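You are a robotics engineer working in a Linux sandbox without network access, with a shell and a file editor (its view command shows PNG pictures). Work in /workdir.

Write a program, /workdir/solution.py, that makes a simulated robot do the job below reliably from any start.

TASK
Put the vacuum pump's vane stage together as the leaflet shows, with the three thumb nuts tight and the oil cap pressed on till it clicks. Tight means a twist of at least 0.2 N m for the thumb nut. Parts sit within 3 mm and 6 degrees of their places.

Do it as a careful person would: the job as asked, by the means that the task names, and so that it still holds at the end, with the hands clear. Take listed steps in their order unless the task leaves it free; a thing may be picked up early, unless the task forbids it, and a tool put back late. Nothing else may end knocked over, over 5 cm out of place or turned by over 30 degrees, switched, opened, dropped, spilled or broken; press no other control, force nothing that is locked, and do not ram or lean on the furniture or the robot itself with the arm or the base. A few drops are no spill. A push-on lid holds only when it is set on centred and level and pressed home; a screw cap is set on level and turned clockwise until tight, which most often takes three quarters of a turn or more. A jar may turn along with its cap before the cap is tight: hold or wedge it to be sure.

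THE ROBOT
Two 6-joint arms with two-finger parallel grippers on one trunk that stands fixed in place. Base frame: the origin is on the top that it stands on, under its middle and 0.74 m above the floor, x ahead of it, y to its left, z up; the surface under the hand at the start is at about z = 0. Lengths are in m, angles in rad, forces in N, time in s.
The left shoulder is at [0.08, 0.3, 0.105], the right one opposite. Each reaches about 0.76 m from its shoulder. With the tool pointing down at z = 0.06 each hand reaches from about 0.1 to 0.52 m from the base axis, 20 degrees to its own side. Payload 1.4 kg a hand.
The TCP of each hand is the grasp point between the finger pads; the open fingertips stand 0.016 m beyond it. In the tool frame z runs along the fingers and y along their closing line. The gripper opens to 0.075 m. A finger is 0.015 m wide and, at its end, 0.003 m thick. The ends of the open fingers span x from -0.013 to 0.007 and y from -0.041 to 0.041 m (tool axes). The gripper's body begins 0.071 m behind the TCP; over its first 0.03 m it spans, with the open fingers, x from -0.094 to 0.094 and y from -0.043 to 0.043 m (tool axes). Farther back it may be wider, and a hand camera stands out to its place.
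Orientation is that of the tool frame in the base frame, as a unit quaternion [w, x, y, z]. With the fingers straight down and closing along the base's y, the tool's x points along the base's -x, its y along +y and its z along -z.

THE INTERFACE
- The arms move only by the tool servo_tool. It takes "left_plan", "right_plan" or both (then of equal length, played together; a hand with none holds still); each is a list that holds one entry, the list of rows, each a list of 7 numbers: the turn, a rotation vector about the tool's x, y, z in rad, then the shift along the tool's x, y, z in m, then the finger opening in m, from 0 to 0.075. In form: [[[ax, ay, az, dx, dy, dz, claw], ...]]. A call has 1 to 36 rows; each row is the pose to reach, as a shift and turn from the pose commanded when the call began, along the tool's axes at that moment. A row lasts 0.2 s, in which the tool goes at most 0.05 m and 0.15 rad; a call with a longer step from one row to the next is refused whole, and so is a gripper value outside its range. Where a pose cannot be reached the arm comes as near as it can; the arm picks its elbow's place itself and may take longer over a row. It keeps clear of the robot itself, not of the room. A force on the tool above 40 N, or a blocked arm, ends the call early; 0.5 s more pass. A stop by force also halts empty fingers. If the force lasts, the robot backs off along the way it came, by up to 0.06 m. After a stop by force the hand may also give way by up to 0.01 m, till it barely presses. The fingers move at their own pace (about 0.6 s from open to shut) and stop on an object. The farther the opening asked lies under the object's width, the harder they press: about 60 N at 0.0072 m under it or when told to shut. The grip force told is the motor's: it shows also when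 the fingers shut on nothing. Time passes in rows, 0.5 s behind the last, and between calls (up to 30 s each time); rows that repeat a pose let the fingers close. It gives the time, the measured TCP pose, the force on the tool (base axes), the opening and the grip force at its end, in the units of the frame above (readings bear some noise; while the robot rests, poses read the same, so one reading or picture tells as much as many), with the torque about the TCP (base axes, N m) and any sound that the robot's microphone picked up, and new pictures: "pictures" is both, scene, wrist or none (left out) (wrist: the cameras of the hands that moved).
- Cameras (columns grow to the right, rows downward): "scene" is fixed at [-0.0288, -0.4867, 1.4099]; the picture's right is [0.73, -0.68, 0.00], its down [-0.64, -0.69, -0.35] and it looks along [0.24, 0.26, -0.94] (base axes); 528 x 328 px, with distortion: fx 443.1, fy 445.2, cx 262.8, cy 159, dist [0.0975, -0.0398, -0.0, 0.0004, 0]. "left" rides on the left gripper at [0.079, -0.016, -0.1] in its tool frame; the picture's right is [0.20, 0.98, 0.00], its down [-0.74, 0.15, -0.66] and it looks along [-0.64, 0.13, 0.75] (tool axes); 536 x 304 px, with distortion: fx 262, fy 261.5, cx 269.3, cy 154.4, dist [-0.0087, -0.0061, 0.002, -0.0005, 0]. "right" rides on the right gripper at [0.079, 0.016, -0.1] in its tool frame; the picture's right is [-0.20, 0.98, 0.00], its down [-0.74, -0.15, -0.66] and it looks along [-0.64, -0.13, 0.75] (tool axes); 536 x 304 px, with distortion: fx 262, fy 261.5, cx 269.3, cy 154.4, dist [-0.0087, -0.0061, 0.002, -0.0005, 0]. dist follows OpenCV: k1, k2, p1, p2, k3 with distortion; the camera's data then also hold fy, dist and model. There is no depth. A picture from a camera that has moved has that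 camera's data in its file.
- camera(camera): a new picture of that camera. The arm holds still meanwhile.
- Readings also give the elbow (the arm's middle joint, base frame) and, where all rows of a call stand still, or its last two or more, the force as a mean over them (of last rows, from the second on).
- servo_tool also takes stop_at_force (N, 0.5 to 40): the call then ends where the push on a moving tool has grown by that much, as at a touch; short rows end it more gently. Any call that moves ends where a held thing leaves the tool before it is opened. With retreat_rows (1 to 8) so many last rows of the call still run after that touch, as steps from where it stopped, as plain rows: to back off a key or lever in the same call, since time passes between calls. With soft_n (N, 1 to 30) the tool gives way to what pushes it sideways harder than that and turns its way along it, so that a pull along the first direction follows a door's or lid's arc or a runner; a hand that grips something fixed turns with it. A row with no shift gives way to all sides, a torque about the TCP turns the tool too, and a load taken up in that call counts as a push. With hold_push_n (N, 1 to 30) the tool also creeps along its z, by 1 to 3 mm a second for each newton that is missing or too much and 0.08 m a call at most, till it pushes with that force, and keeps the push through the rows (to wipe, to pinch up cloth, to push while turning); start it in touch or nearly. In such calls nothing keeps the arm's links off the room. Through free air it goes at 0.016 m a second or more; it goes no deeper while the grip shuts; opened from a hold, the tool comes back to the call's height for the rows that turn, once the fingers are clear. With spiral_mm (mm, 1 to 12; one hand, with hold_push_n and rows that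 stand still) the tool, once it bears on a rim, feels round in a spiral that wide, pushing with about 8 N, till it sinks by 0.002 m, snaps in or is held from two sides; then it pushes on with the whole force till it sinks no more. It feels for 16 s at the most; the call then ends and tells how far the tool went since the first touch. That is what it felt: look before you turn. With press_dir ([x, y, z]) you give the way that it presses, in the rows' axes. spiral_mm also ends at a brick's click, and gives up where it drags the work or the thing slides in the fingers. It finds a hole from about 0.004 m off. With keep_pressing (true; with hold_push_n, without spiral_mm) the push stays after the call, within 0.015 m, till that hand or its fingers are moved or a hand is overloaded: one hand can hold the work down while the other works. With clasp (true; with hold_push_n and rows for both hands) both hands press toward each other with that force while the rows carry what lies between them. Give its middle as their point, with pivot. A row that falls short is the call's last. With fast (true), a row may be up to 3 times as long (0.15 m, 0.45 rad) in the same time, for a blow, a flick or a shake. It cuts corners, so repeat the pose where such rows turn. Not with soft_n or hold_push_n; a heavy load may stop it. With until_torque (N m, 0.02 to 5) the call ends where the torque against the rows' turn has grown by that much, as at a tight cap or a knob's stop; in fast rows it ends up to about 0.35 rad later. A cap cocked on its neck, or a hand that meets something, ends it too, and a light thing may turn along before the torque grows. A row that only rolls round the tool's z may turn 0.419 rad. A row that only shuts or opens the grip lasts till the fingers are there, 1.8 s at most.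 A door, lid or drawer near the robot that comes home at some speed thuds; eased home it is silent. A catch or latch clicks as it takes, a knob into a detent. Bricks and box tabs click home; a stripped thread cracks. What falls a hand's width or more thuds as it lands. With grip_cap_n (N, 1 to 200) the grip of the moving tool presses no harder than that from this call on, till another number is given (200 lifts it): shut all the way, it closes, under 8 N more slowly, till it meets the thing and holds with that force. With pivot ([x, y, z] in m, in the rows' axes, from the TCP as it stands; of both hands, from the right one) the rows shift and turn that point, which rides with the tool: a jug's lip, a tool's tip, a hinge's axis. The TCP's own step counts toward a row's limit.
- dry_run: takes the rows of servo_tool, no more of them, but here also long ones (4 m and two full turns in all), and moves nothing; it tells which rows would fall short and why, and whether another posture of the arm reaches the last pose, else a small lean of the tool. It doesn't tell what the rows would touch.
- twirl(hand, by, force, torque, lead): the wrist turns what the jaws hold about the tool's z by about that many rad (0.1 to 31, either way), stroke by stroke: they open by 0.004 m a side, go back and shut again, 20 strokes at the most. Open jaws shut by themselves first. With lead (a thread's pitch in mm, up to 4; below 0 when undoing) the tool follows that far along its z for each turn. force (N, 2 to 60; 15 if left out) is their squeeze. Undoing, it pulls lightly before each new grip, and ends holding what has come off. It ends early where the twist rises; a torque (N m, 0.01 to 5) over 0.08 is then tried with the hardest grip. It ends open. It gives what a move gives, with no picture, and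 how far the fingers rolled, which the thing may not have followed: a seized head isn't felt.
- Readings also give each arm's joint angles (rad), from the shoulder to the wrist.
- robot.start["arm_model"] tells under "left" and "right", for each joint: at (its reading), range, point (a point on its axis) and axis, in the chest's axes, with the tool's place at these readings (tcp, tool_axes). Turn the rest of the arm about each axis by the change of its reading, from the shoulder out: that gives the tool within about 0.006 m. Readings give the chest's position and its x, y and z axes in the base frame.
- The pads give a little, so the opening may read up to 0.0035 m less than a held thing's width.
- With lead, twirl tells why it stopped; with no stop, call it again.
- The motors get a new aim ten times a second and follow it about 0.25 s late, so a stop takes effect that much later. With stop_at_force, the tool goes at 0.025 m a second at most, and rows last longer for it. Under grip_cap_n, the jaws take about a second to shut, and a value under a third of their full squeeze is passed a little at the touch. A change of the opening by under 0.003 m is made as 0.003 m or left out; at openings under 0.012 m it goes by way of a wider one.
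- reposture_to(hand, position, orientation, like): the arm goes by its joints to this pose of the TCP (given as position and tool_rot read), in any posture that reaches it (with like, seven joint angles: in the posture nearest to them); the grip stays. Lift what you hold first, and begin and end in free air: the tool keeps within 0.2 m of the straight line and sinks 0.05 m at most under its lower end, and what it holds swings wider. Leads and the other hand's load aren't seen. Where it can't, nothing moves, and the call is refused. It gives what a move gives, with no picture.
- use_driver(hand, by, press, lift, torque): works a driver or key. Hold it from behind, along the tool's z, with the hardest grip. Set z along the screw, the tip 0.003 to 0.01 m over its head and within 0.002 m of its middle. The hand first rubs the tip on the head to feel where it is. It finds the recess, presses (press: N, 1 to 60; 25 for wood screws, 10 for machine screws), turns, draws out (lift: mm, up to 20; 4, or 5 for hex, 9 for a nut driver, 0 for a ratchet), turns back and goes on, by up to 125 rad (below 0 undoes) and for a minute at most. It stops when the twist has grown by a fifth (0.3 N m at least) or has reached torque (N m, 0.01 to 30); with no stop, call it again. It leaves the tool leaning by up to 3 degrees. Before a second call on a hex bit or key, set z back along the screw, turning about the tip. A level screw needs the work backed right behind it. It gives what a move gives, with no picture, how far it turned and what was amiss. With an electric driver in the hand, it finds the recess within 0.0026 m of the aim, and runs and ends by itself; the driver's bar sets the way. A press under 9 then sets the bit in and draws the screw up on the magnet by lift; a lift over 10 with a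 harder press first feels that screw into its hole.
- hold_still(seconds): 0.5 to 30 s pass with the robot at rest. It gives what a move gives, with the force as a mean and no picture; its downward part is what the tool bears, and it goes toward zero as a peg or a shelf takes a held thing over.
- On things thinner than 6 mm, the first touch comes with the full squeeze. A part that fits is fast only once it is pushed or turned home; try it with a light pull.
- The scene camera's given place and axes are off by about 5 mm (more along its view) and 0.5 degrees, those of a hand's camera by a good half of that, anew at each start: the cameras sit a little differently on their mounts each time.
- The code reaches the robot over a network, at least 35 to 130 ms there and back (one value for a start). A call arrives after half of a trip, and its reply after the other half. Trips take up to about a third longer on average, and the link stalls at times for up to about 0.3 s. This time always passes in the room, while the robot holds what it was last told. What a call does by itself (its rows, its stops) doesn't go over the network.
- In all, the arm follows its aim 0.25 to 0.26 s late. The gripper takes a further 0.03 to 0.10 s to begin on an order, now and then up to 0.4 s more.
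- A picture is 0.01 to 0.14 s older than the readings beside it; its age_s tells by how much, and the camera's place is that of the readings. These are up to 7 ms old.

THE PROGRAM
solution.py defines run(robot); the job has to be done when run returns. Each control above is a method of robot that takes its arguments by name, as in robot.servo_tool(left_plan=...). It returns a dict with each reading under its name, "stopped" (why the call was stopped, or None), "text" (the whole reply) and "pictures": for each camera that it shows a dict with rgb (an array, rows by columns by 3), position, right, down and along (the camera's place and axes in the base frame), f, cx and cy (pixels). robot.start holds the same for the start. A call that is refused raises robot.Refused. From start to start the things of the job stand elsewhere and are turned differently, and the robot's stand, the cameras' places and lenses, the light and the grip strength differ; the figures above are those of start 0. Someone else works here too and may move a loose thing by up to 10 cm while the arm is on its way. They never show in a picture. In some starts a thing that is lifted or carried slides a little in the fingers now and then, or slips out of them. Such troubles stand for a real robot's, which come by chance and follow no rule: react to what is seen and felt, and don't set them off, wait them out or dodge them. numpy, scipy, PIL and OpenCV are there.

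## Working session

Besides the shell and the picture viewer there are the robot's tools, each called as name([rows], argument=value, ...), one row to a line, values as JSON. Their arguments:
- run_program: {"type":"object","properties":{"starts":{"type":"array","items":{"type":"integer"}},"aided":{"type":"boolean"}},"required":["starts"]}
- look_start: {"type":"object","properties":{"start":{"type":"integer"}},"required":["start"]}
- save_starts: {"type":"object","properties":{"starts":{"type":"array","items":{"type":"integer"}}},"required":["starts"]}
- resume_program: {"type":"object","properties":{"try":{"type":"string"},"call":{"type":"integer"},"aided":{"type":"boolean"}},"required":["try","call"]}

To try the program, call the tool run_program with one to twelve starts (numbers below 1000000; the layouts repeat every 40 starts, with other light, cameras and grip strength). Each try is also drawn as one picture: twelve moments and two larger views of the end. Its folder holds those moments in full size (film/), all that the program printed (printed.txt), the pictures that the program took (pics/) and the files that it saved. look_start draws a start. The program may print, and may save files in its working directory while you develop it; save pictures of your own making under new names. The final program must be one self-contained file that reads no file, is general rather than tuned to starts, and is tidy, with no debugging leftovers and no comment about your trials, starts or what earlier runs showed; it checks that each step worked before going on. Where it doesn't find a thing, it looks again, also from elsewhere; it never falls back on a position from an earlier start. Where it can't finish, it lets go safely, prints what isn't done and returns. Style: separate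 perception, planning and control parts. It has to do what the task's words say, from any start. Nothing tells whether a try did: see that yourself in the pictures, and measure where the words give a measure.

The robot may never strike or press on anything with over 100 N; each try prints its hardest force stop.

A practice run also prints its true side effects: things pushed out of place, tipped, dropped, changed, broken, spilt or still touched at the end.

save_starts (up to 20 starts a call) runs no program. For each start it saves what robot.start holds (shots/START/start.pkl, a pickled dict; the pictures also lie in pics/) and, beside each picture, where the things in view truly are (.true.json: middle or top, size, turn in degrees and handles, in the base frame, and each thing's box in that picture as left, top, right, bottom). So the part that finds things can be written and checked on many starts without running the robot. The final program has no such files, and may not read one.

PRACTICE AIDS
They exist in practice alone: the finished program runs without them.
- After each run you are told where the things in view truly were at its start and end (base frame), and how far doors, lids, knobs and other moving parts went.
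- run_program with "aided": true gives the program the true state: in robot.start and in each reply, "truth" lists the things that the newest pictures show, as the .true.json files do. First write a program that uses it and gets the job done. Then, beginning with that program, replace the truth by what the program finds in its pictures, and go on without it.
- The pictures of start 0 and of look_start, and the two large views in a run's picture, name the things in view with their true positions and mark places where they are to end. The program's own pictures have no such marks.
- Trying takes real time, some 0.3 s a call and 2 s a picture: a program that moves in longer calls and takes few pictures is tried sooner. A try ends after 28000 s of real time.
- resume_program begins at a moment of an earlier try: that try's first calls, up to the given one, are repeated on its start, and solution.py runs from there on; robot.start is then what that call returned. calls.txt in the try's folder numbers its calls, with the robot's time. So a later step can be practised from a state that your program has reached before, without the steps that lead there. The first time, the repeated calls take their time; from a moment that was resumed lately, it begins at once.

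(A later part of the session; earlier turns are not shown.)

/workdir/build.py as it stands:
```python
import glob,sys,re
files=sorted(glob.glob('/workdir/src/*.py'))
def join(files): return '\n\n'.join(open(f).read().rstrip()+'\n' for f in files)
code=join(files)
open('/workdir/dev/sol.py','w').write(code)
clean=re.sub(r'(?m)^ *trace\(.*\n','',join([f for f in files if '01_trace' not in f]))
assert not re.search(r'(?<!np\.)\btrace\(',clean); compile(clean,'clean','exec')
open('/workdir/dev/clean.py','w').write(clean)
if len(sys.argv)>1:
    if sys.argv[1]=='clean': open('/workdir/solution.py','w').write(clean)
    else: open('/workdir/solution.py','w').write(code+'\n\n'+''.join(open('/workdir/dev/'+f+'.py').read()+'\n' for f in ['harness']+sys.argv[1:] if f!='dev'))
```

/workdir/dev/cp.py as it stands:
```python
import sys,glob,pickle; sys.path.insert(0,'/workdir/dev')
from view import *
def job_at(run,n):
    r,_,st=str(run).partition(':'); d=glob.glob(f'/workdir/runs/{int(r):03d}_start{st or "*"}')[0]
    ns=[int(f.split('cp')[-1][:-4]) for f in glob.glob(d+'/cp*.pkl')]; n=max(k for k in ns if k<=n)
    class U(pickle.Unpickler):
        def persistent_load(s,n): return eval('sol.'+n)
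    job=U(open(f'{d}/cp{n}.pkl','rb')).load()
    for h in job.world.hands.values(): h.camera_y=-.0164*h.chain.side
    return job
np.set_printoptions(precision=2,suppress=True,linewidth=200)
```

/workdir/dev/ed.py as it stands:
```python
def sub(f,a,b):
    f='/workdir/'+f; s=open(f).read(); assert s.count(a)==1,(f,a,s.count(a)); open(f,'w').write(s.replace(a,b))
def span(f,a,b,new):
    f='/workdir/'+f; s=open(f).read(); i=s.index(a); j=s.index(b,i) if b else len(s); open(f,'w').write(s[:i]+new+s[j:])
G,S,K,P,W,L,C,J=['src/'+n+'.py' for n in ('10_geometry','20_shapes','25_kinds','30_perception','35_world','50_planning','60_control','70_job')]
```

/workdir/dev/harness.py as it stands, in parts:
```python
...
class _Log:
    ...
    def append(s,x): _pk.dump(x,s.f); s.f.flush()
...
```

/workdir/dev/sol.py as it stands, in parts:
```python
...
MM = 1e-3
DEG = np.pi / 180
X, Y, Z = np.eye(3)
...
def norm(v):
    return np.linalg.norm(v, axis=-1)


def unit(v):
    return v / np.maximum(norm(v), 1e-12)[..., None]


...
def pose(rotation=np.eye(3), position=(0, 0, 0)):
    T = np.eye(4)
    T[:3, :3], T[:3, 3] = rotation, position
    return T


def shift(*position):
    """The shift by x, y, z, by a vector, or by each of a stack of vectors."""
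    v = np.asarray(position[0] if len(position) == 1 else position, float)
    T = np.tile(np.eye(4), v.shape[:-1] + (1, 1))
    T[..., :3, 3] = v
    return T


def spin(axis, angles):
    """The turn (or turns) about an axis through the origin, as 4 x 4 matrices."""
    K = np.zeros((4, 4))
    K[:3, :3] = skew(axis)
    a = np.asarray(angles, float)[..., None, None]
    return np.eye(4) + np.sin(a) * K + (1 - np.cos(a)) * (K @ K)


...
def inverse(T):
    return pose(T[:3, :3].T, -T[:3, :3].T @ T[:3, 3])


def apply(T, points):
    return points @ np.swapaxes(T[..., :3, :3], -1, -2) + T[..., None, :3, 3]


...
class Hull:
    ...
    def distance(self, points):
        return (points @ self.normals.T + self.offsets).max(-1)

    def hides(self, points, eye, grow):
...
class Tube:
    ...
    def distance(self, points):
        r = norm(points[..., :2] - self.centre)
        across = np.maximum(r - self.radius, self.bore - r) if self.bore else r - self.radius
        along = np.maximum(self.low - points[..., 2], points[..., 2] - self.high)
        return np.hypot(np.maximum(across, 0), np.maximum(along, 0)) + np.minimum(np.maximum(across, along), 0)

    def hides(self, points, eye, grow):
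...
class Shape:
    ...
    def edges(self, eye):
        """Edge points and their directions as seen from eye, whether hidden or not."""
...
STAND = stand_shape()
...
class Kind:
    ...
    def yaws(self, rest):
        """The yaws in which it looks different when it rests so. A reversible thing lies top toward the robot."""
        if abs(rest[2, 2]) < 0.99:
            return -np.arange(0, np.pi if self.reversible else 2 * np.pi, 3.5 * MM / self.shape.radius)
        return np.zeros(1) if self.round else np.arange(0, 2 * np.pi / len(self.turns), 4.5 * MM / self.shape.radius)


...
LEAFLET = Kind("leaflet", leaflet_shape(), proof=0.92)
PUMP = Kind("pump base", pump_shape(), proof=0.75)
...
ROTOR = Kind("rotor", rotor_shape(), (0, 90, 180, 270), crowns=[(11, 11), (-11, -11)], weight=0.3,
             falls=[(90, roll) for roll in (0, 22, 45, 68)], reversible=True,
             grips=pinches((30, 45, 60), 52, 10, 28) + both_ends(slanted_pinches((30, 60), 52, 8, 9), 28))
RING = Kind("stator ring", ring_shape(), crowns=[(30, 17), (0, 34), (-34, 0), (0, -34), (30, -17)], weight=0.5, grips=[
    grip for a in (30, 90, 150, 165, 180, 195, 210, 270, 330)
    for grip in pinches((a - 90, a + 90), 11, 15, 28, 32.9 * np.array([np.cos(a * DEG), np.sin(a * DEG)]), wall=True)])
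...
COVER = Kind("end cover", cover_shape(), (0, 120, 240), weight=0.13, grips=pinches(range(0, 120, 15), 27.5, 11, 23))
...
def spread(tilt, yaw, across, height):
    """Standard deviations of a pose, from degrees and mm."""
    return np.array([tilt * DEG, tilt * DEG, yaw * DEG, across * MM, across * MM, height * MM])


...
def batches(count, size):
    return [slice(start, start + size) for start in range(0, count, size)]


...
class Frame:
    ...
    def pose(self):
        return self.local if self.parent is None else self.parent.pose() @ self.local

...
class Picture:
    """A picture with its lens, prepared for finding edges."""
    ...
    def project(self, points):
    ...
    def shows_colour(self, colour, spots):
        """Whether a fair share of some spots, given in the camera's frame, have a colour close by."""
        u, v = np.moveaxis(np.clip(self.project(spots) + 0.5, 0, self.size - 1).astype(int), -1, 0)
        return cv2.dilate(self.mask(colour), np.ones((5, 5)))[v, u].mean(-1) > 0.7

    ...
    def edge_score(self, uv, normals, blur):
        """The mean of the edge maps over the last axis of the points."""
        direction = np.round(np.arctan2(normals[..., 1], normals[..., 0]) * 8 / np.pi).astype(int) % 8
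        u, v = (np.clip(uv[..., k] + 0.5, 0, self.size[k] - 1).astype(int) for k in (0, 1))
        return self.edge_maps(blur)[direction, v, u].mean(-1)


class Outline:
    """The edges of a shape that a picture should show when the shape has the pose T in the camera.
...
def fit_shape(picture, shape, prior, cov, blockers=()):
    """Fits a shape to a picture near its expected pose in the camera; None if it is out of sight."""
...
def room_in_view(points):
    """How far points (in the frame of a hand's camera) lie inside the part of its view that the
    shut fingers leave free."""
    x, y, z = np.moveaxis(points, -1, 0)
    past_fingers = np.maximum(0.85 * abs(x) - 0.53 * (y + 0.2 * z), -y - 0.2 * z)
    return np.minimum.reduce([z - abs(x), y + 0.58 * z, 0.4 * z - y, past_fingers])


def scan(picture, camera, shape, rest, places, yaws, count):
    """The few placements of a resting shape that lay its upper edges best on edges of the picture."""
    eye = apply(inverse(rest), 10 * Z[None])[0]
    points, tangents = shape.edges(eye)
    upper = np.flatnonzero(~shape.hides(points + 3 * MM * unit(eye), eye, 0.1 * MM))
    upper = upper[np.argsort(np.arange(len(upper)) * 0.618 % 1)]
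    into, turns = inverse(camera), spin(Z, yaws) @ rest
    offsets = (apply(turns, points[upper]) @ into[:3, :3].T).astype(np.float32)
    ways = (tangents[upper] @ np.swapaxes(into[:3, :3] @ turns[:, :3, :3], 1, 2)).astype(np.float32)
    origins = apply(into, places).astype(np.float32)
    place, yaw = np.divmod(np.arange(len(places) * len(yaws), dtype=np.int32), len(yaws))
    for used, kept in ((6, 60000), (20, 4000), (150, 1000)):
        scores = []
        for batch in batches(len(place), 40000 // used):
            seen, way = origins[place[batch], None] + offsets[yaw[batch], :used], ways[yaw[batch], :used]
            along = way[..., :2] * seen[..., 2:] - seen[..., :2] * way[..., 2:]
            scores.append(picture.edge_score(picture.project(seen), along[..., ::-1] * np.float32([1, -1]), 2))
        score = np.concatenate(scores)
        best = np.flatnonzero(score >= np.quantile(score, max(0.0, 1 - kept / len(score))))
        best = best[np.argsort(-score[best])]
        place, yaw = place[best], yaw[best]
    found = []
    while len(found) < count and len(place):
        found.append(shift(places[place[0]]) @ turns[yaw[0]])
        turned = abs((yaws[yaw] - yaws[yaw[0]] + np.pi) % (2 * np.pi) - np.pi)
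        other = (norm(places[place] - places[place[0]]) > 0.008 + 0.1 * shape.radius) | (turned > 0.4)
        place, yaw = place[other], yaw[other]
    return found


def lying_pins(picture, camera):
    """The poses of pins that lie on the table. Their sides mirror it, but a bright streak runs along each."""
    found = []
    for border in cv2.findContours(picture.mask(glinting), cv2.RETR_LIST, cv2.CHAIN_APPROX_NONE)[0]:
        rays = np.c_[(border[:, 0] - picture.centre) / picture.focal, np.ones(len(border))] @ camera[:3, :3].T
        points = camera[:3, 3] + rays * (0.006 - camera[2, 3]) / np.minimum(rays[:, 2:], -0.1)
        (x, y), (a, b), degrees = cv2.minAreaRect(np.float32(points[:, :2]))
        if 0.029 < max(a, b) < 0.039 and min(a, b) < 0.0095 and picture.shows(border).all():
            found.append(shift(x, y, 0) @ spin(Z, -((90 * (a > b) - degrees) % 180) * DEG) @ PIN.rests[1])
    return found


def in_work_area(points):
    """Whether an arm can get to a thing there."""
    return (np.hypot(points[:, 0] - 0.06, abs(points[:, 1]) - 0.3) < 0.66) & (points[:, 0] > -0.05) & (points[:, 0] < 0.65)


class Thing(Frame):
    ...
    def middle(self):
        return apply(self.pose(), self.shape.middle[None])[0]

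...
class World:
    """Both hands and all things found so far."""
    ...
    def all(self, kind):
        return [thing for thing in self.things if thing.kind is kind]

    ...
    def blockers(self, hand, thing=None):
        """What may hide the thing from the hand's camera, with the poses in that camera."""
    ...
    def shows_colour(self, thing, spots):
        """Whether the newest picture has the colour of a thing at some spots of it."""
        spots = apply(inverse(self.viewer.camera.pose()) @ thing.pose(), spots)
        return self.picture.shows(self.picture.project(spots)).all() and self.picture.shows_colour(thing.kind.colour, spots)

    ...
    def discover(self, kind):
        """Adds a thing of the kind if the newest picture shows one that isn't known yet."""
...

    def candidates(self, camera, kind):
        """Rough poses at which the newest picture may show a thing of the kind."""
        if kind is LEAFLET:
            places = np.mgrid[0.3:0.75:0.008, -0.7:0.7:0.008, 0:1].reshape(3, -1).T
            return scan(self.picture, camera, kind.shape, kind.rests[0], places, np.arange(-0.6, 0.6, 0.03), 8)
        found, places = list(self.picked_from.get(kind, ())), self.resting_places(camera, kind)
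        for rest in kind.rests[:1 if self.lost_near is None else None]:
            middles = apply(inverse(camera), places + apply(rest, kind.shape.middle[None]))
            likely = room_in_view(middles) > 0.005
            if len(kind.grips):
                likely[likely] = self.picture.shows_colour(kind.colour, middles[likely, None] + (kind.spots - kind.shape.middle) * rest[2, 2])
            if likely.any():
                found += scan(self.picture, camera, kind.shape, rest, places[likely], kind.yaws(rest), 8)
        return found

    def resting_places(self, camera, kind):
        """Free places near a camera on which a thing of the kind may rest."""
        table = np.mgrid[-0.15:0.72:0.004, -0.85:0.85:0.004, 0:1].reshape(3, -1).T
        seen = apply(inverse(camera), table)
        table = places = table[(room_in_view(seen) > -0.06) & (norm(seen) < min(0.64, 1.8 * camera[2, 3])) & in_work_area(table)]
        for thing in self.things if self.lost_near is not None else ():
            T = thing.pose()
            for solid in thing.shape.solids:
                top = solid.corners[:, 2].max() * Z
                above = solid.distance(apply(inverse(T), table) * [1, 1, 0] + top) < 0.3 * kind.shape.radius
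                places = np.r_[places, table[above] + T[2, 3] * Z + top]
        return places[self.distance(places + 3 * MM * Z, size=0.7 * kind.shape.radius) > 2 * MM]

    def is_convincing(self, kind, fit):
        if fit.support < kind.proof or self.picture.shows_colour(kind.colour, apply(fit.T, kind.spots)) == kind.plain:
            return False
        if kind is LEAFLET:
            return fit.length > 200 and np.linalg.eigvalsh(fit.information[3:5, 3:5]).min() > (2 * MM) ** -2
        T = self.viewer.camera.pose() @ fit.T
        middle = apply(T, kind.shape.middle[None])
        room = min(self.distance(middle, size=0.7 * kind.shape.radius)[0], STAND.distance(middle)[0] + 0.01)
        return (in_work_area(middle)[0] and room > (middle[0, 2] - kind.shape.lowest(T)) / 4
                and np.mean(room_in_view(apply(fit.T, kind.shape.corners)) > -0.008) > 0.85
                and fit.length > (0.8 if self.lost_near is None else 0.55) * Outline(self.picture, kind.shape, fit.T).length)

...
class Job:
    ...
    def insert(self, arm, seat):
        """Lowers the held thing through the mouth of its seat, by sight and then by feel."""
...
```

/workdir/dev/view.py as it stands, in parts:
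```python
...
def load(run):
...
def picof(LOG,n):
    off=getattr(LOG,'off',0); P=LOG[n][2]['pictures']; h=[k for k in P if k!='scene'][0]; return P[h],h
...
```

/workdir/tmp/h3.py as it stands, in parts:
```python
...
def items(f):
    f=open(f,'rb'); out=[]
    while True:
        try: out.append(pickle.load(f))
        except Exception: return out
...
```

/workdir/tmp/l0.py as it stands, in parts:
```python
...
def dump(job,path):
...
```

View /workdir/tmp/a.png

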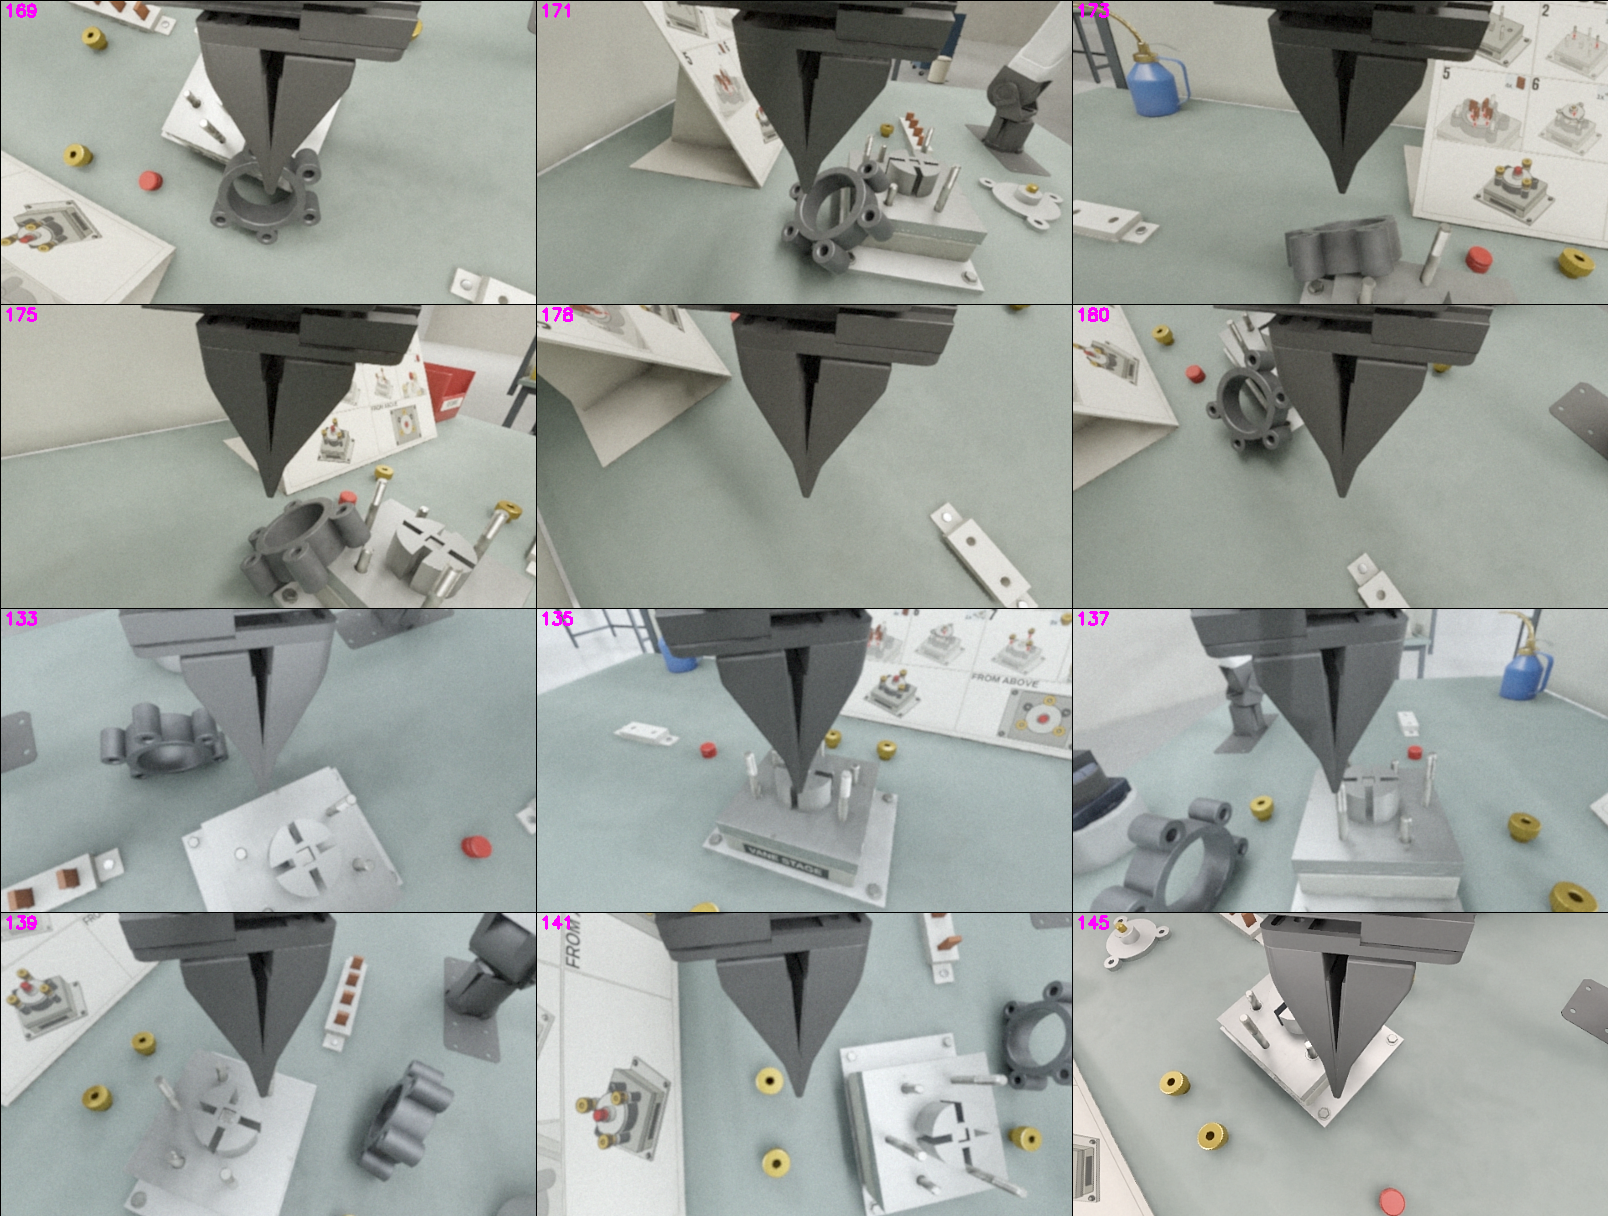

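```bash
cd /workdir && cat src/10_geometry.py | sed -n 1,70p; sed -n '/^def lugged_disc/,/^def ring_shape/p' src/20_shapes.py
```

```text
# ======================================================================================
# Geometry and kinematics
# ======================================================================================

def norm(v):
    return np.linalg.norm(v, axis=-1)


def unit(v):
    return v / np.maximum(norm(v), 1e-12)[..., None]


def skew(v):
    return np.array([[0, -v[2], v[1]], [v[2], 0, -v[0]], [-v[1], v[0], 0]])


def pose(rotation=np.eye(3), position=(0, 0, 0)):
    T = np.eye(4)
    T[:3, :3], T[:3, 3] = rotation, position
    return T


def shift(*position):
    """The shift by x, y, z, by a vector, or by each of a stack of vectors."""
    v = np.asarray(position[0] if len(position) == 1 else position, float)
    T = np.tile(np.eye(4), v.shape[:-1] + (1, 1))
    T[..., :3, 3] = v
    return T


def spin(axis, angles):
    """The turn (or turns) about an axis through the origin, as 4 x 4 matrices."""
    K = np.zeros((4, 4))
    K[:3, :3] = skew(axis)
    a = np.asarray(angles, float)[..., None, None]
    return np.eye(4) + np.sin(a) * K + (1 - np.cos(a)) * (K @ K)


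def twist(d):
    """The pose made of a rotation vector d[:3] and a shift d[3:]."""
    return pose(cv2.Rodrigues(np.array(d[:3], float))[0], d[3:])


def untwist(T):
    return np.r_[Rotation.from_matrix(T[:3, :3]).as_rotvec(), T[:3, 3]]


def inverse(T):
    return pose(T[:3, :3].T, -T[:3, :3].T @ T[:3, 3])


def apply(T, points):
    return points @ np.swapaxes(T[..., :3, :3], -1, -2) + T[..., None, :3, 3]


def adjoint(T):
    """Carries a small twist from the frame T to the frame that T is given in."""
    A = np.zeros((6, 6))
    A[:3, :3] = A[3:, 3:] = T[:3, :3]
    A[3:, :3] = skew(T[:3, 3]) @ T[:3, :3]
    return A


def angle_between(a, b):
    return np.arccos(np.clip(np.sum(unit(a) * unit(b), axis=-1), -1, 1))


def yaw_of(T):
    return np.arctan2(T[1, 0] - T[0, 1], T[0, 0] + T[1, 1])

def lugged_disc(s, radius, bore, height, lugs, lug_radius, hole_radius):
    discs = [(0, 0, radius)] + [(x, y, lug_radius) for x, y in lugs]
    s.cylinder(0, 0, radius, 0, height, bore=bore, foot=True, outside=discs)
    for x, y in lugs:
        s.cylinder(x, y, lug_radius, 0, height, foot=True, outside=discs)
        s.circle(x, y, height, hole_radius)


def ring_shape():
```

```bash
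cd /workdir && cat > tmp/e5.py <<'E'
import sys; sys.path.insert(0,'/workdir/dev')
from ed import *
span(P,'def scan(','def lying_pins','''def upper_edges(shape, rest):
    """The points and tangents of the edges of a resting shape that show from above, well mixed."""
    eye = apply(inverse(rest), 10 * Z[None])[0]
    points, tangents = shape.edges(eye)
    upper = np.flatnonzero(~shape.hides(points + 3 * MM * unit(eye), eye, 0.1 * MM))
    upper = upper[np.argsort(np.arange(len(upper)) * 0.618 % 1)]
    return points[upper], tangents[upper]


def scan(picture, camera, points, tangents, places, turns, count, facing=-2.0):
    """The few placements, each one of the places and turns, that lay some edges best on edges of the
    picture. facing is the least cosine between the turned z axis and the way to the camera."""
    into = inverse(camera)
    offsets = (apply(turns, points[:150]) @ into[:3, :3].T).astype(np.float32)
    ways = (tangents[:150] @ np.swapaxes(into[:3, :3] @ turns[:, :3, :3], 1, 2)).astype(np.float32)
    origins = apply(into, places).astype(np.float32)
    place, turn = np.nonzero(np.float32(unit(camera[:3, 3] - places)) @ np.float32(turns[:, :3, 2].T) > facing)
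    for used, kept in ((6, 60000), (20, 4000), (150, 1000)) if len(place) else ():
        scores = []
        for batch in batches(len(place), 40000 // used):
            seen, way = origins[place[batch], None] + offsets[turn[batch], :used], ways[turn[batch], :used]
            along = way[..., :2] * seen[..., 2:] - seen[..., :2] * way[..., 2:]
            scores.append(picture.edge_score(picture.project(seen), along[..., ::-1] * np.float32([1, -1]), 2))
        score = np.concatenate(scores)
        best = np.flatnonzero(score >= np.quantile(score, max(0.0, 1 - kept / len(score))))
        best = best[np.argsort(-score[best])]
        place, turn = place[best], turn[best]
    found, apart = [], 0.008 + 0.05 * np.ptp(points, axis=0).max()
    while len(found) < count and len(place):
        found.append(shift(places[place[0]]) @ turns[turn[0]])
        turned = norm(turns[turn, :3, :3] - turns[turn[0], :3, :3]).max(1)
        other = (norm(places[place] - places[place[0]]) > apart) | (turned > 0.39)
        place, turn = place[other], turn[other]
    return found


def leaning_discs(picture, camera, shape, places):
    """Rough poses of a lugged disc at any tilt, with its middle at one of the places. Its circles tell
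    its axis, and then the lugs tell its turn about that."""
    points, tangents = upper_edges(shape, np.eye(4))
    circles = abs((unit(points * [1, 1, 0]) * tangents).sum(1)) < 1e-6
    axes = np.concatenate([spin(Z, np.arange(0, 2 * np.pi - 0.1, 0.2 / np.sin(tilt))) @ spin(X, tilt)
                           for tilt in np.arange(0.2, 2, 0.2)]) @ shift(-shape.middle * Z)
    return [T for rough in scan(picture, camera, points[circles], tangents[circles], places, axes, 10, facing=0.35)
            for T in scan(picture, camera, points, tangents, np.zeros((1, 3)), rough @ spin(Z, np.arange(0, 360, 3) * DEG), 1)]


''')
span(W,'''    def candidates(self''','''    def is_convincing''','''    def candidates(self, camera, kind):
        """Rough poses at which the newest picture may show a thing of the kind."""
        if kind is LEAFLET:
            places = np.mgrid[0.3:0.75:0.008, -0.7:0.7:0.008, 0:1].reshape(3, -1).T
            return scan(self.picture, camera, *upper_edges(kind.shape, np.eye(4)), places, spin(Z, np.arange(-0.6, 0.6, 0.03)), 8)
        table = np.mgrid[-0.15:0.72:0.004, -0.85:0.85:0.004, 0:1].reshape(3, -1).T
        seen = apply(inverse(camera), table)
        table = table[(room_in_view(seen) > -0.06) & (norm(seen) < min(0.64, 1.8 * camera[2, 3])) & in_work_area(table)]
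        found, places = list(self.picked_from.get(kind, ())), self.resting_places(table, kind)
        for rest in kind.rests[:1 if self.lost_near is None else None]:
            middles = apply(inverse(camera), places + apply(rest, kind.shape.middle[None]))
            likely = room_in_view(middles) > 0.005
            if len(kind.grips):
                likely[likely] = self.picture.shows_colour(kind.colour, middles[likely, None] + (kind.spots - kind.shape.middle) * rest[2, 2])
            found += scan(self.picture, camera, *upper_edges(kind.shape, rest), places[likely], spin(Z, kind.yaws(rest)) @ rest, 8)
        if kind in (RING, COVER) and self.lost_near is not None:
            places = np.concatenate([table + height * Z for height in np.arange(0.022, 0.12, 0.016)])
            likely = (room_in_view(apply(inverse(camera), places)) > -0.01) & ((places[:, 2] < 0.06) | (self.distance(places) < 0.035))
            found += leaning_discs(self.picture, camera, kind.shape, places[likely])
        return found

    def resting_places(self, table, kind):
        """Free places, at or above some places of the table, on which a thing of the kind may rest."""
        places = table
        for thing in self.things if self.lost_near is not None else ():
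            T = thing.pose()
            for solid in thing.shape.solids:
                top = solid.corners[:, 2].max() * Z
                above = solid.distance(apply(inverse(T), table) * [1, 1, 0] + top) < 0.3 * kind.shape.radius
                places = np.r_[places, table[above] + T[2, 3] * Z + top]
        return places[self.distance(places + 3 * MM * Z, size=0.7 * kind.shape.radius) > 2 * MM]

''')
E
python tmp/e5.py; python build.py; cat > tmp/l1.py <<'E'
import sys,time,pickle,glob; sys.path.insert(0,'/workdir/dev')
from cp import *
class U(pickle.Unpickler):
    def persistent_load(s,n): return eval('sol.'+n)
LOGS={}; ims=[]
def world(f):
    r,st,n,k=f.split('/')[-1][:-4].split('_'); run=f'{r}:{st}'
    if run not in LOGS: LOGS.clear(); LOGS[run]=load(run)[0]
    w=U(open(f,'rb')).load(); w.picture=Picture(picof(LOGS[run],int(n))[0],48)
    return w,{'ring':RING,'over':COVER,'otor':ROTOR}[k],LOGS[run],int(n)
if __name__=='__main__':
  for f in sorted(sum((glob.glob(f'/workdir/tmp/lean/{p}*') for p in sys.argv[1:]),[])):
    w,kind,LOG,n=world(f); cam=w.viewer.camera.pose(); got=[]
    conv=World.is_convincing
    def spy(self,kind,fit): ok=conv(self,kind,fit); got.append((fit,ok)); return ok
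    World.is_convincing=spy; t0=time.time(); t=w.discover(kind); World.is_convincing=conv
    s=''
    for fit,ok in got[:2]:
        T=cam@fit.T; s+=f' | {fit.support:.2f} {fit.length:4.0f} {int(ok)} {(apply(T,kind.shape.middle[None])[0]*1e3).round()} tilt {np.arccos(T[2,2])/DEG:.0f}'
    print(f.split('/')[-1][:-9],f'{time.time()-t0:.1f}s',s)
E
python tmp/l1.py 40_49_1 40_50_1[3-6]
```

```text
40_49_169 4.0s  | 0.58  382 0 [347. -64.  24.] tilt 93 | 0.39  806 0 [377.  -1.  22.] tilt 1
40_49_171 2.5s  | 0.41  286 0 [322. -95.  44.] tilt 72 | 0.33  404 0 [362. -17.  26.] tilt 6
40_49_173 2.6s  | 0.38  354 0 [ 506. -155.   19.] tilt 6 | 0.34  559 0 [ 470. -195.    7.] tilt 7
40_49_175 2.9s  | 0.47  946 0 [386.  16.  34.] tilt 41 | 0.36  508 0 [472. -94.  22.] tilt 46
40_49_177 2.2s  | 0.33 1096 0 [500. -89.  97.] tilt 40 | 0.31  702 0 [ 437. -104.   28.] tilt 9
40_49_178 3.9s  | 0.35  632 0 [380. 269.  10.] tilt 48 | 0.30  430 0 [516. -56.   9.] tilt 8
40_49_180 4.2s  | 0.67  814 0 [373.  25.  46.] tilt 41 | 0.17 1117 0 [446.  63.  36.] tilt 7
40_49_182 3.9s  | 0.38  424 0 [ 136. -104.   10.] tilt 4 | 0.34  540 0 [ 254. -230.   25.] tilt 71
40_49_184 5.4s  | 0.33  570 0 [ 255. -275.   26.] tilt 63 | 0.23  568 0 [ 193. -105.   16.] tilt 0
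40_49_187 4.3s  | 0.38  880 0 [ 131. -118.   -4.] tilt 0 | 0.34  490 0 [ 508. -158.   29.] tilt 106
40_49_190 3.4s  | 0.49  478 0 [ 495. -165.   22.] tilt 94 | 0.48  526 0 [363. -79.  42.] tilt 106
40_49_193 3.3s  | 0.38  510 0 [368.  14.  24.] tilt 1 | 0.31  362 0 [331. -98.  31.] tilt 77
40_49_195 4.2s  | 0.37  792 0 [372. -12.  72.] tilt 6 | 0.34  658 0 [329. -83.  70.] tilt 7
40_49_196 5.8s  | 0.47  592 0 [ 124. -102.   -3.] tilt 2 | 0.41  428 0 [365.  10.  27.] tilt 3
40_49_198 5.1s  | 0.49  670 0 [ 113. -115.   -4.] tilt 1 | 0.38  792 0 [ 2. -2. 57.] tilt 85
40_50_133 4.0s  | 0.56  973 0 [158. -67.  47.] tilt 92 | 0.33  424 0 [ 250. -189.   26.] tilt 68
40_50_135 2.9s  | 0.38  546 0 [450. -44.  48.] tilt 12 | 0.30  495 0 [237.  -2.  22.] tilt 53
40_50_137 3.3s  | 0.28  288 0 [355. 104.  14.] tilt 72 | 0.26  978 0 [158. -60.  13.] tilt 4
40_50_139 3.2s  | 0.31  524 0 [ 246. -180.   51.] tilt 75 | 0.25  544 0 [542. -73.  13.] tilt 4
40_50_141 3.3s  | 0.41  408 0 [349.  13.  36.] tilt 106 | 0.36 1011 0 [160. -73.  30.] tilt 23
40_50_145 3.4s  | 0.44  867 0 [343.  56.  96.] tilt 69 | 0.34  520 0 [294.  86.   4.] tilt 62
40_50_147 3.3s  | 0.43  612 0 [140. -92.  17.] tilt 80 | 0.35  638 0 [ 245. -150.   55.] tilt 76
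40_50_149 3.4s  | 0.51  456 0 [262.  35.  13.] tilt 103
40_50_153 3.1s  | 0.64  536 0 [252. -13.  35.] tilt 110 | 0.28  778 0 [  57. -316.  -13.] tilt 0
40_50_155 3.3s  | 0.41  898 0 [ 367. -315.   -4.] tilt 1 | 0.18 1233 0 [ 139. -114.   23.] tilt 1
40_50_157 4.1s  | 0.36 1013 0 [166. -70.  29.] tilt 4 | 0.28  470 0 [ 259. -263.   29.] tilt 42
40_50_159 4.8s  | 0.34  458 0 [330. -11.  57.] tilt 4 | 0.34  306 0 [562. -76.  37.] tilt 101
40_50_161 5.3s  | 0.39  280 0 [544. -79.  42.] tilt 47 | 0.31  630 0 [325. -26.  66.] tilt 4
40_50_162 6.2s  | 0.39  242 0 [566. -78.  24.] tilt 43 | 0.34  676 0 [-9. 12. 12.] tilt 6
40_50_163 5.4s  | 0.38  538 0 [ 522. -561.   30.] tilt 104 | 0.32  530 0 [321. -21.  60.] tilt 5
40_50_165 4.0s  | 0.31  860 0 [334. -46.  82.] tilt 6 | 0.32  282 0 [614. -10.  96.] tilt 90
40_50_167 5.3s  | 0.39  320 0 [558. -74.  27.] tilt 22 | 0.36  778 0 [-5.  2. 20.] tilt 7
40_50_168 5.6s  | 0.44  524 0 [ 357. -330.    0.] tilt 4 | 0.41  452 0 [ 529. -584.    5.] tilt 101
```

```bash
cd /workdir && cat > tmp/l2.py <<'E'
from l1 import *
REF={'40_49':'40_49_180_ring','40_50':'40_50_133_ring'}
for key,ref in REF.items():
    w,kind,LOG,n=world(f'/workdir/tmp/lean/{ref}.pkl'); got=[]
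    conv=World.is_convincing; World.is_convincing=lambda s,k,f:(got.append(f),False)[1]; w.discover(kind); World.is_convincing=conv
    TRUE=inverse(w.all(PUMP)[0].pose())@w.viewer.camera.pose()@got[0].T
    for f in sorted(glob.glob(f'/workdir/tmp/lean/{key}*'))[:22]:
        w,kind,LOG,n=world(f); cam=w.viewer.camera.pose(); T=w.all(PUMP)[0].pose()@TRUE
        mid=apply(inverse(cam)@T,kind.shape.middle[None])
        if room_in_view(mid)[0]<-.02: continue
        fit=fit_shape(w.picture,kind.shape,inverse(cam)@T,np.diag(spread(3,3,6,6)**2),w.blockers(w.viewer))
        if not fit: continue
        P,Tn=upper_edges(kind.shape,np.eye(4)); c=abs((unit(P*[1,1,0])*Tn).sum(1))<1e-6
        F=fit.T; facing=unit(inverse(F)[:3,3]-kind.shape.middle)[2]
        if facing<0: F=F@shift(0,0,.028)@spin(X,np.pi)
        def sc(P,Tn):
            seen=apply(F,P); way=Tn@F[:3,:3].T; along=way[...,:2]*seen[...,2:]-seen[...,:2]*way[...,2:]
            return float(w.picture.edge_score(w.picture.project(seen),along[...,::-1]*[1,-1],2))
        print(key,n,f'room {room_in_view(mid)[0]*1e3:.0f} d {norm(mid[0])*1e3:.0f} facing {facing:.2f} sup {fit.support:.2f} len {fit.length:.0f}/{Outline(w.picture,kind.shape,fit.T).length:.0f} circ {sc(P[c],Tn[c]):.2f} all {sc(P,Tn):.2f}',c.sum(),len(c))
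E
cd tmp; python l2.py
```

```text
40_49 169 room -0 d 243 facing 0.78 sup 0.64 len 961/1212 circ 0.53 all 0.56 421 831
40_49 171 room 32 d 254 facing 0.76 sup 0.67 len 1084/1164 circ 0.65 all 0.66 421 831
40_49 173 room 33 d 228 facing 0.15 sup 0.58 len 989/1001 circ 0.58 all 0.58 421 831
40_49 175 room 35 d 236 facing 0.41 sup 0.62 len 1049/1049 circ 0.63 all 0.61 421 831
40_49 180 room 20 d 308 facing 0.78 sup 0.67 len 818/948 circ 0.67 all 0.65 421 831
40_49 182 room -4 d 275 facing 0.57 sup 0.70 len 666/664 circ 0.33 all 0.32 421 831
40_49 193 room 172 d 483 facing 0.56 sup 0.63 len 678/680 circ 0.57 all 0.58 421 831
40_49 195 room 155 d 464 facing 0.55 sup 0.63 len 664/658 circ 0.58 all 0.59 421 831
40_49 196 room 45 d 474 facing 0.39 sup 0.61 len 502/504 circ 0.55 all 0.55 421 831
40_49 198 room 100 d 426 facing 0.28 sup 0.59 len 602/604 circ 0.56 all 0.54 421 831
40_49 200 room 79 d 521 facing 0.43 sup 0.57 len 600/638 circ 0.57 all 0.57 421 831
40_49 202 room 4 d 392 facing 0.50 sup 0.59 len 520/644 circ 0.53 all 0.55 421 831
40_49 204 room 115 d 461 facing 0.67 sup 0.66 len 670/668 circ 0.56 all 0.59 421 831
40_49 206 room 64 d 455 facing 0.60 sup 0.65 len 866/870 circ 0.56 all 0.58 421 831
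40_49 207 room 1 d 452 facing 0.51 sup 0.60 len 450/572 circ 0.55 all 0.55 421 831
40_49 211 room 51 d 404 facing 0.55 sup 0.63 len 720/716 circ 0.53 all 0.55 421 831
40_50 133 room 47 d 264 facing 0.44 sup 0.56 len 977/1015 circ 0.51 all 0.54 421 831
40_50 137 room 33 d 245 facing 0.67 sup 0.65 len 1103/1112 circ 0.44 all 0.45 421 831
40_50 139 room 88 d 274 facing 0.21 sup 0.52 len 950/958 circ 0.56 all 0.54 421 831
40_50 141 room 8 d 365 facing 0.77 sup 0.65 len 832/832 circ 0.51 all 0.51 421 831
40_50 147 room 31 d 337 facing 0.04 sup 0.73 len 658/650 circ 0.85 all 0.80 421 831
40_50 153 room 29 d 233 facing -0.07 sup 0.58 len 818/845 circ 0.61 all 0.62 421 831
40_50 155 room -14 d 263 facing 0.41 sup 0.56 len 436/436 circ 0.30 all 0.30 421 831
40_50 157 room 6 d 330 facing 0.72 sup 0.58 len 810/804 circ 0.47 all 0.44 421 831
40_50 159 room 62 d 466 facing 0.51 sup 0.57 len 754/758 circ 0.45 all 0.49 421 831
40_50 161 room 88 d 497 facing 0.39 sup 0.56 len 634/644 circ 0.47 all 0.50 421 831
40_50 162 room 75 d 440 facing 0.27 sup 0.58 len 528/528 circ 0.53 all 0.51 421 831
40_50 163 room 66 d 492 facing 0.48 sup 0.56 len 726/734 circ 0.46 all 0.49 421 831
40_50 167 room 67 d 438 facing 0.03 sup 0.60 len 510/510 circ 0.63 all 0.57 421 831
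40_50 174 room 129 d 486 facing 0.07 sup 0.81 len 524/526 circ 0.79 all 0.78 421 831
```

```bash
cd /workdir/tmp && cat > l3.py <<'E'
from l1 import *
REF={'40_49':'40_49_180_ring','40_50':'40_50_133_ring'}
CASES=[]
for key,ref in REF.items():
    w,kind,LOG,n=world(f'/workdir/tmp/lean/{ref}.pkl'); got=[]
    conv=World.is_convincing; World.is_convincing=lambda s,k,f:(got.append(f),False)[1]; w.discover(kind); World.is_convincing=conv
    TRUE=inverse(w.all(PUMP)[0].pose())@w.viewer.camera.pose()@got[0].T
    for f in sorted(glob.glob(f'/workdir/tmp/lean/{key}*'))[:22]:
        w,kind,LOG,n=world(f); cam=w.viewer.camera.pose(); T=w.all(PUMP)[0].pose()@TRUE
        mid=apply(inverse(cam)@T,kind.shape.middle[None])
        if room_in_view(mid)[0]<-.002: continue
        fit=fit_shape(w.picture,kind.shape,inverse(cam)@T,np.diag(spread(3,3,6,6)**2),w.blockers(w.viewer))
        CASES.append((f,cam@fit.T))
pickle.dump(CASES,open('/workdir/tmp/lean_cases.pkl','wb'))
E
python l3.py; cat > l4.py <<'E'
from l1 import *
CASES=pickle.load(open('/workdir/tmp/lean_cases.pkl','rb'))
def score(pic,F,P,Tn,blur):
    seen=apply(F,P); way=Tn@np.swapaxes(F[...,:3,:3],-1,-2); along=way[...,:2]*seen[...,2:]-seen[...,:2]*way[...,2:]
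    return pic.edge_score(pic.project(seen),along[...,::-1]*[1,-1],blur)
ld=sol.leaning_discs
for f,TRUE in CASES:
    w,kind,LOG,n=world(f); cam=w.viewer.camera.pose(); A=[]
    sol.leaning_discs=lambda *a:(A.extend(a),[])[1]; w.candidates(cam,kind); pic,cam,shape,places=A
    points,tangents=upper_edges(shape,np.eye(4)); c=abs((unit(points*[1,1,0])*tangents).sum(1))<1e-6
    axes=np.concatenate([spin(Z,np.arange(0,2*np.pi-0.1,0.2/np.sin(t)))@spin(X,t) for t in np.arange(0.2,2,0.2)])@shift(-shape.middle*Z)
    R=scan(pic,cam,points[c],tangents[c],places,axes,40,facing=0.35)
    ctr=lambda T:apply(T,np.array([[0,0,.014]]))[0]
    def good(T):
        ray=unit(ctr(TRUE)-cam[:3,3]); d=ctr(T)-ctr(TRUE)
        return norm(d-ray*(d@ray))<.008 and abs(T[:3,2]@TRUE[:3,2])>np.cos(.3)
    ranks=[k for k,T in enumerate(R) if good(T)]
    s=[float(score(pic,inverse(cam)@T,points[c],tangents[c],2)) for T in R]
    print(f.split('/')[-1][3:-9],len(places),f'facing {unit(inverse(TRUE)[:3,:3]@(cam[:3,3]-ctr(TRUE)))[2]:.2f} d {norm(cam[:3,3]-ctr(TRUE))*1e3:.0f}',ranks[:3],f'best {s[0]:.2f} 10th {s[min(9,len(s)-1)]:.2f} last {s[-1]:.2f} n {len(s)}',[round(s[k],2) for k in ranks[:1]],(ctr(R[0])*1e3).round())
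E
python l4.py
```

```text
49_169 28673 facing 0.79 d 242 [] best 0.60 10th 0.56 last 0.51 n 40 [] [ 518. -170.   22.]
49_171 23183 facing 0.74 d 261 [16, 23, 35] best 0.59 10th 0.57 last 0.54 n 40 [0.56] [318. -98.  54.]
49_173 20346 facing 0.15 d 226 [] best 0.55 10th 0.49 last 0.47 n 40 [] [ 482. -150.   38.]
49_175 21229 facing 0.41 d 241 [8, 16] best 0.58 10th 0.54 last 0.51 n 40 [0.54] [446. -58.  54.]
49_180 29689 facing 0.77 d 311 [1, 3, 5] best 0.61 10th 0.57 last 0.52 n 40 [0.61] [390.  14.  54.]
49_193 37206 facing 0.56 d 475 [] best 0.60 10th 0.57 last 0.54 n 40 [] [646. -62.  70.]
49_195 50494 facing 0.56 d 458 [31, 38] best 0.60 10th 0.58 last 0.56 n 40 [0.56] [ 578. -106.   38.]
49_196 72130 facing 0.40 d 470 [] best 0.63 10th 0.61 last 0.58 n 40 [] [ 530. -170.   22.]
49_198 51138 facing 0.29 d 423 [] best 0.63 10th 0.59 last 0.53 n 40 [] [-6. -6. 22.]
49_200 61135 facing 0.44 d 520 [] best 0.61 10th 0.59 last 0.55 n 40 [] [ 470. -150.   22.]
49_202 51673 facing 0.50 d 387 [] best 0.57 10th 0.54 last 0.50 n 40 [] [ 6.  2. 54.]
49_204 38146 facing 0.68 d 458 [31, 34, 38] best 0.65 10th 0.60 last 0.54 n 40 [0.54] [382. 270.  22.]
49_206 35763 facing 0.61 d 446 [] best 0.66 10th 0.64 last 0.57 n 40 [] [ 514. -154.   22.]
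49_207 55928 facing 0.51 d 449 [] best 0.65 10th 0.63 last 0.59 n 40 [] [354. 266.  22.]
49_211 59838 facing 0.56 d 402 [] best 0.65 10th 0.59 last 0.56 n 40 [] [ 486. -158.   38.]
50_133 29545 facing 0.42 d 272 [2, 6, 13] best 0.50 10th 0.46 last 0.41 n 40 [0.49] [ 246. -182.   22.]
50_137 20414 facing 0.65 d 250 [] best 0.47 10th 0.45 last 0.41 n 40 [] [302.  42.  22.]
50_139 33983 facing 0.21 d 278 [] best 0.65 10th 0.57 last 0.49 n 40 [] [ 222. -202.   38.]
50_141 29131 facing 0.76 d 368 [14] best 0.51 10th 0.47 last 0.46 n 40 [0.47] [358.  22.  38.]
50_147 29958 facing 0.04 d 339 [] best 0.67 10th 0.59 last 0.55 n 40 [] [ 246. -182.   22.]
50_153 25151 facing -0.07 d 239 [] best 0.54 10th 0.47 last 0.41 n 40 [] [258. -50.  22.]
50_157 27919 facing 0.70 d 334 [] best 0.49 10th 0.48 last 0.44 n 40 [] [ 234. -218.   38.]
50_159 58702 facing 0.50 d 470 [] best 0.58 10th 0.56 last 0.52 n 40 [] [578. -50.  22.]
50_161 64786 facing 0.38 d 502 [] best 0.59 10th 0.55 last 0.54 n 40 [] [578. -50.  22.]
50_162 71190 facing 0.26 d 446 [] best 0.60 10th 0.56 last 0.54 n 40 [] [594. -70.  22.]
50_163 60666 facing 0.47 d 499 [] best 0.60 10th 0.54 last 0.52 n 40 [] [ 522. -578.   22.]
50_167 59455 facing 0.03 d 453 [] best 0.59 10th 0.58 last 0.55 n 40 [] [598. -82.  22.]
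50_174 64047 facing 0.07 d 491 [] best 0.75 10th 0.72 last 0.69 n 40 [] [594. -78.  22.]
```

```bash
cd /workdir/tmp && cat > l4.py <<'E'
from l1 import *
CASES=pickle.load(open('/workdir/tmp/lean_cases.pkl','rb'))
def score(pic,F,P,Tn,blur):
    seen=apply(F,P); way=Tn@np.swapaxes(F[...,:3,:3],-1,-2); along=way[...,:2]*seen[...,2:]-seen[...,:2]*way[...,2:]
    return pic.edge_score(pic.project(seen),along[...,::-1]*[1,-1],blur)
for f,TRUE in CASES:
    w,kind,LOG,n=world(f); cam=w.viewer.camera.pose(); A=[]
    ctr=lambda T:apply(T,np.array([[0,0,.014]]))[0]
    facing=unit(inverse(TRUE)[:3,:3]@(cam[:3,3]-ctr(TRUE)))[2]
    if facing<.38: continue
    sol.leaning_discs=lambda *a:(A.extend(a),[])[1]; w.candidates(cam,kind); pic,cam,shape,places=A
    L=w.all(LEAFLET)[0]
    places=places[(w.distance(places,size=.04)>.004)&(STAND.distance(places)>.012)&(L.shape.distance(apply(inverse(L.pose()),places))>.045)]
    points,tangents=upper_edges(shape,np.eye(4)); c=abs((unit(points*[1,1,0])*tangents).sum(1))<1e-6
    axes=np.concatenate([spin(Z,np.arange(0,2*np.pi-0.1,0.2/np.sin(t)))@spin(X,t) for t in np.arange(0.2,2,0.2)])@shift(-shape.middle*Z)
    def good(T):
        ray=unit(ctr(TRUE)-cam[:3,3]); d=ctr(T)-ctr(TRUE)
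        return norm(d-ray*(d@ray))<.008 and abs(T[:3,2]@TRUE[:3,2])>np.cos(.3)
    out=f.split('/')[-1][3:-9]+f' facing {facing:.2f} d {norm(cam[:3,3]-ctr(TRUE))*1e3:.0f}'
    t0=time.time(); R=scan(pic,cam,points[c],tangents[c],places,axes,40,facing=0.5); t1=time.time()
    ranks=[k for k,T in enumerate(R) if good(T)]
    B=[scan(pic,cam,points,tangents,np.zeros((1,3)),r@spin(Z,np.arange(0,360,3)*DEG),1)[0] for r in R]
    s=np.array([float(score(pic,inverse(cam)@T,points,tangents,2)) for T in B]); o=np.argsort(-s)
    print(out,ranks[:3],[k for k,i in enumerate(o) if i in ranks][:3],s[o[:3]],(ctr(R[o[0]])*1e3).round(),round(t1-t0,1),round(time.time()-t1,1))
E
python l4.py
```

```text
49_169 facing 0.79 d 242 [3, 4, 8] [0, 1, 5] [0.5  0.46 0.45] [374.  14.  54.] 1.1 0.1
49_171 facing 0.74 d 261 [1, 2, 6] [0, 1, 4] [0.6  0.57 0.52] [374.   2.  38.] 0.8 0.1
49_175 facing 0.41 d 241 [1, 3] [0, 1] [0.48 0.48 0.47] [394.   2.  22.] 1.0 0.1
49_180 facing 0.77 d 311 [1, 3, 5] [0, 1, 4] [0.61 0.6  0.56] [374.   6.  38.] 0.9 0.1
49_193 facing 0.56 d 475 [6, 7, 10] [0, 1, 6] [0.56 0.54 0.52] [378.  22.  38.] 1.3 0.1
49_195 facing 0.56 d 458 [1, 2, 4] [0, 1, 3] [0.57 0.56 0.56] [374.  18.  38.] 1.4 0.1
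49_196 facing 0.40 d 470 [1, 8, 19] [9, 12, 21] [0.51 0.51 0.51] [ 134. -118.   38.] 1.7 0.1
49_200 facing 0.44 d 520 [] [] [0.49 0.48 0.48] [322. -58.  70.] 1.2 0.1
49_202 facing 0.50 d 387 [8, 9, 13] [1, 3, 6] [0.51 0.5  0.49] [402.  34.  22.] 1.8 0.1
49_204 facing 0.68 d 458 [18, 21, 22] [0, 1, 2] [0.57 0.56 0.56] [374.  14.  54.] 1.5 0.1
49_206 facing 0.61 d 446 [0, 1, 7] [0, 1, 2] [0.55 0.55 0.54] [374.  22.  38.] 0.8 0.2
49_207 facing 0.51 d 449 [27, 32] [11, 15] [0.53 0.53 0.52] [354. 250.  22.] 2.2 0.1
49_211 facing 0.56 d 402 [0, 8, 11] [2, 3, 4] [0.51 0.51 0.51] [394.  34.  38.] 1.3 0.1
50_133 facing 0.42 d 272 [5, 9, 10] [0, 2, 7] [0.43 0.42 0.41] [146. -74.  22.] 1.1 0.1
50_137 facing 0.65 d 250 [17] [1] [0.4  0.39 0.39] [346.  62.  22.] 1.0 0.1
50_141 facing 0.76 d 368 [3, 8, 12] [0, 3, 5] [0.5  0.45 0.45] [158. -66.  38.] 1.0 0.1
50_157 facing 0.70 d 334 [18] [37] [0.43 0.43 0.42] [ 242. -210.   54.] 0.8 0.1
50_159 facing 0.50 d 470 [] [] [0.42 0.42 0.42] [342. -54. 102.] 1.4 0.1
50_161 facing 0.38 d 502 [] [] [0.45 0.45 0.45] [ 246. -222.   22.] 1.7 0.1
50_163 facing 0.47 d 499 [38] [7] [0.46 0.44 0.44] [338. -54.  86.] 1.7 0.1
```

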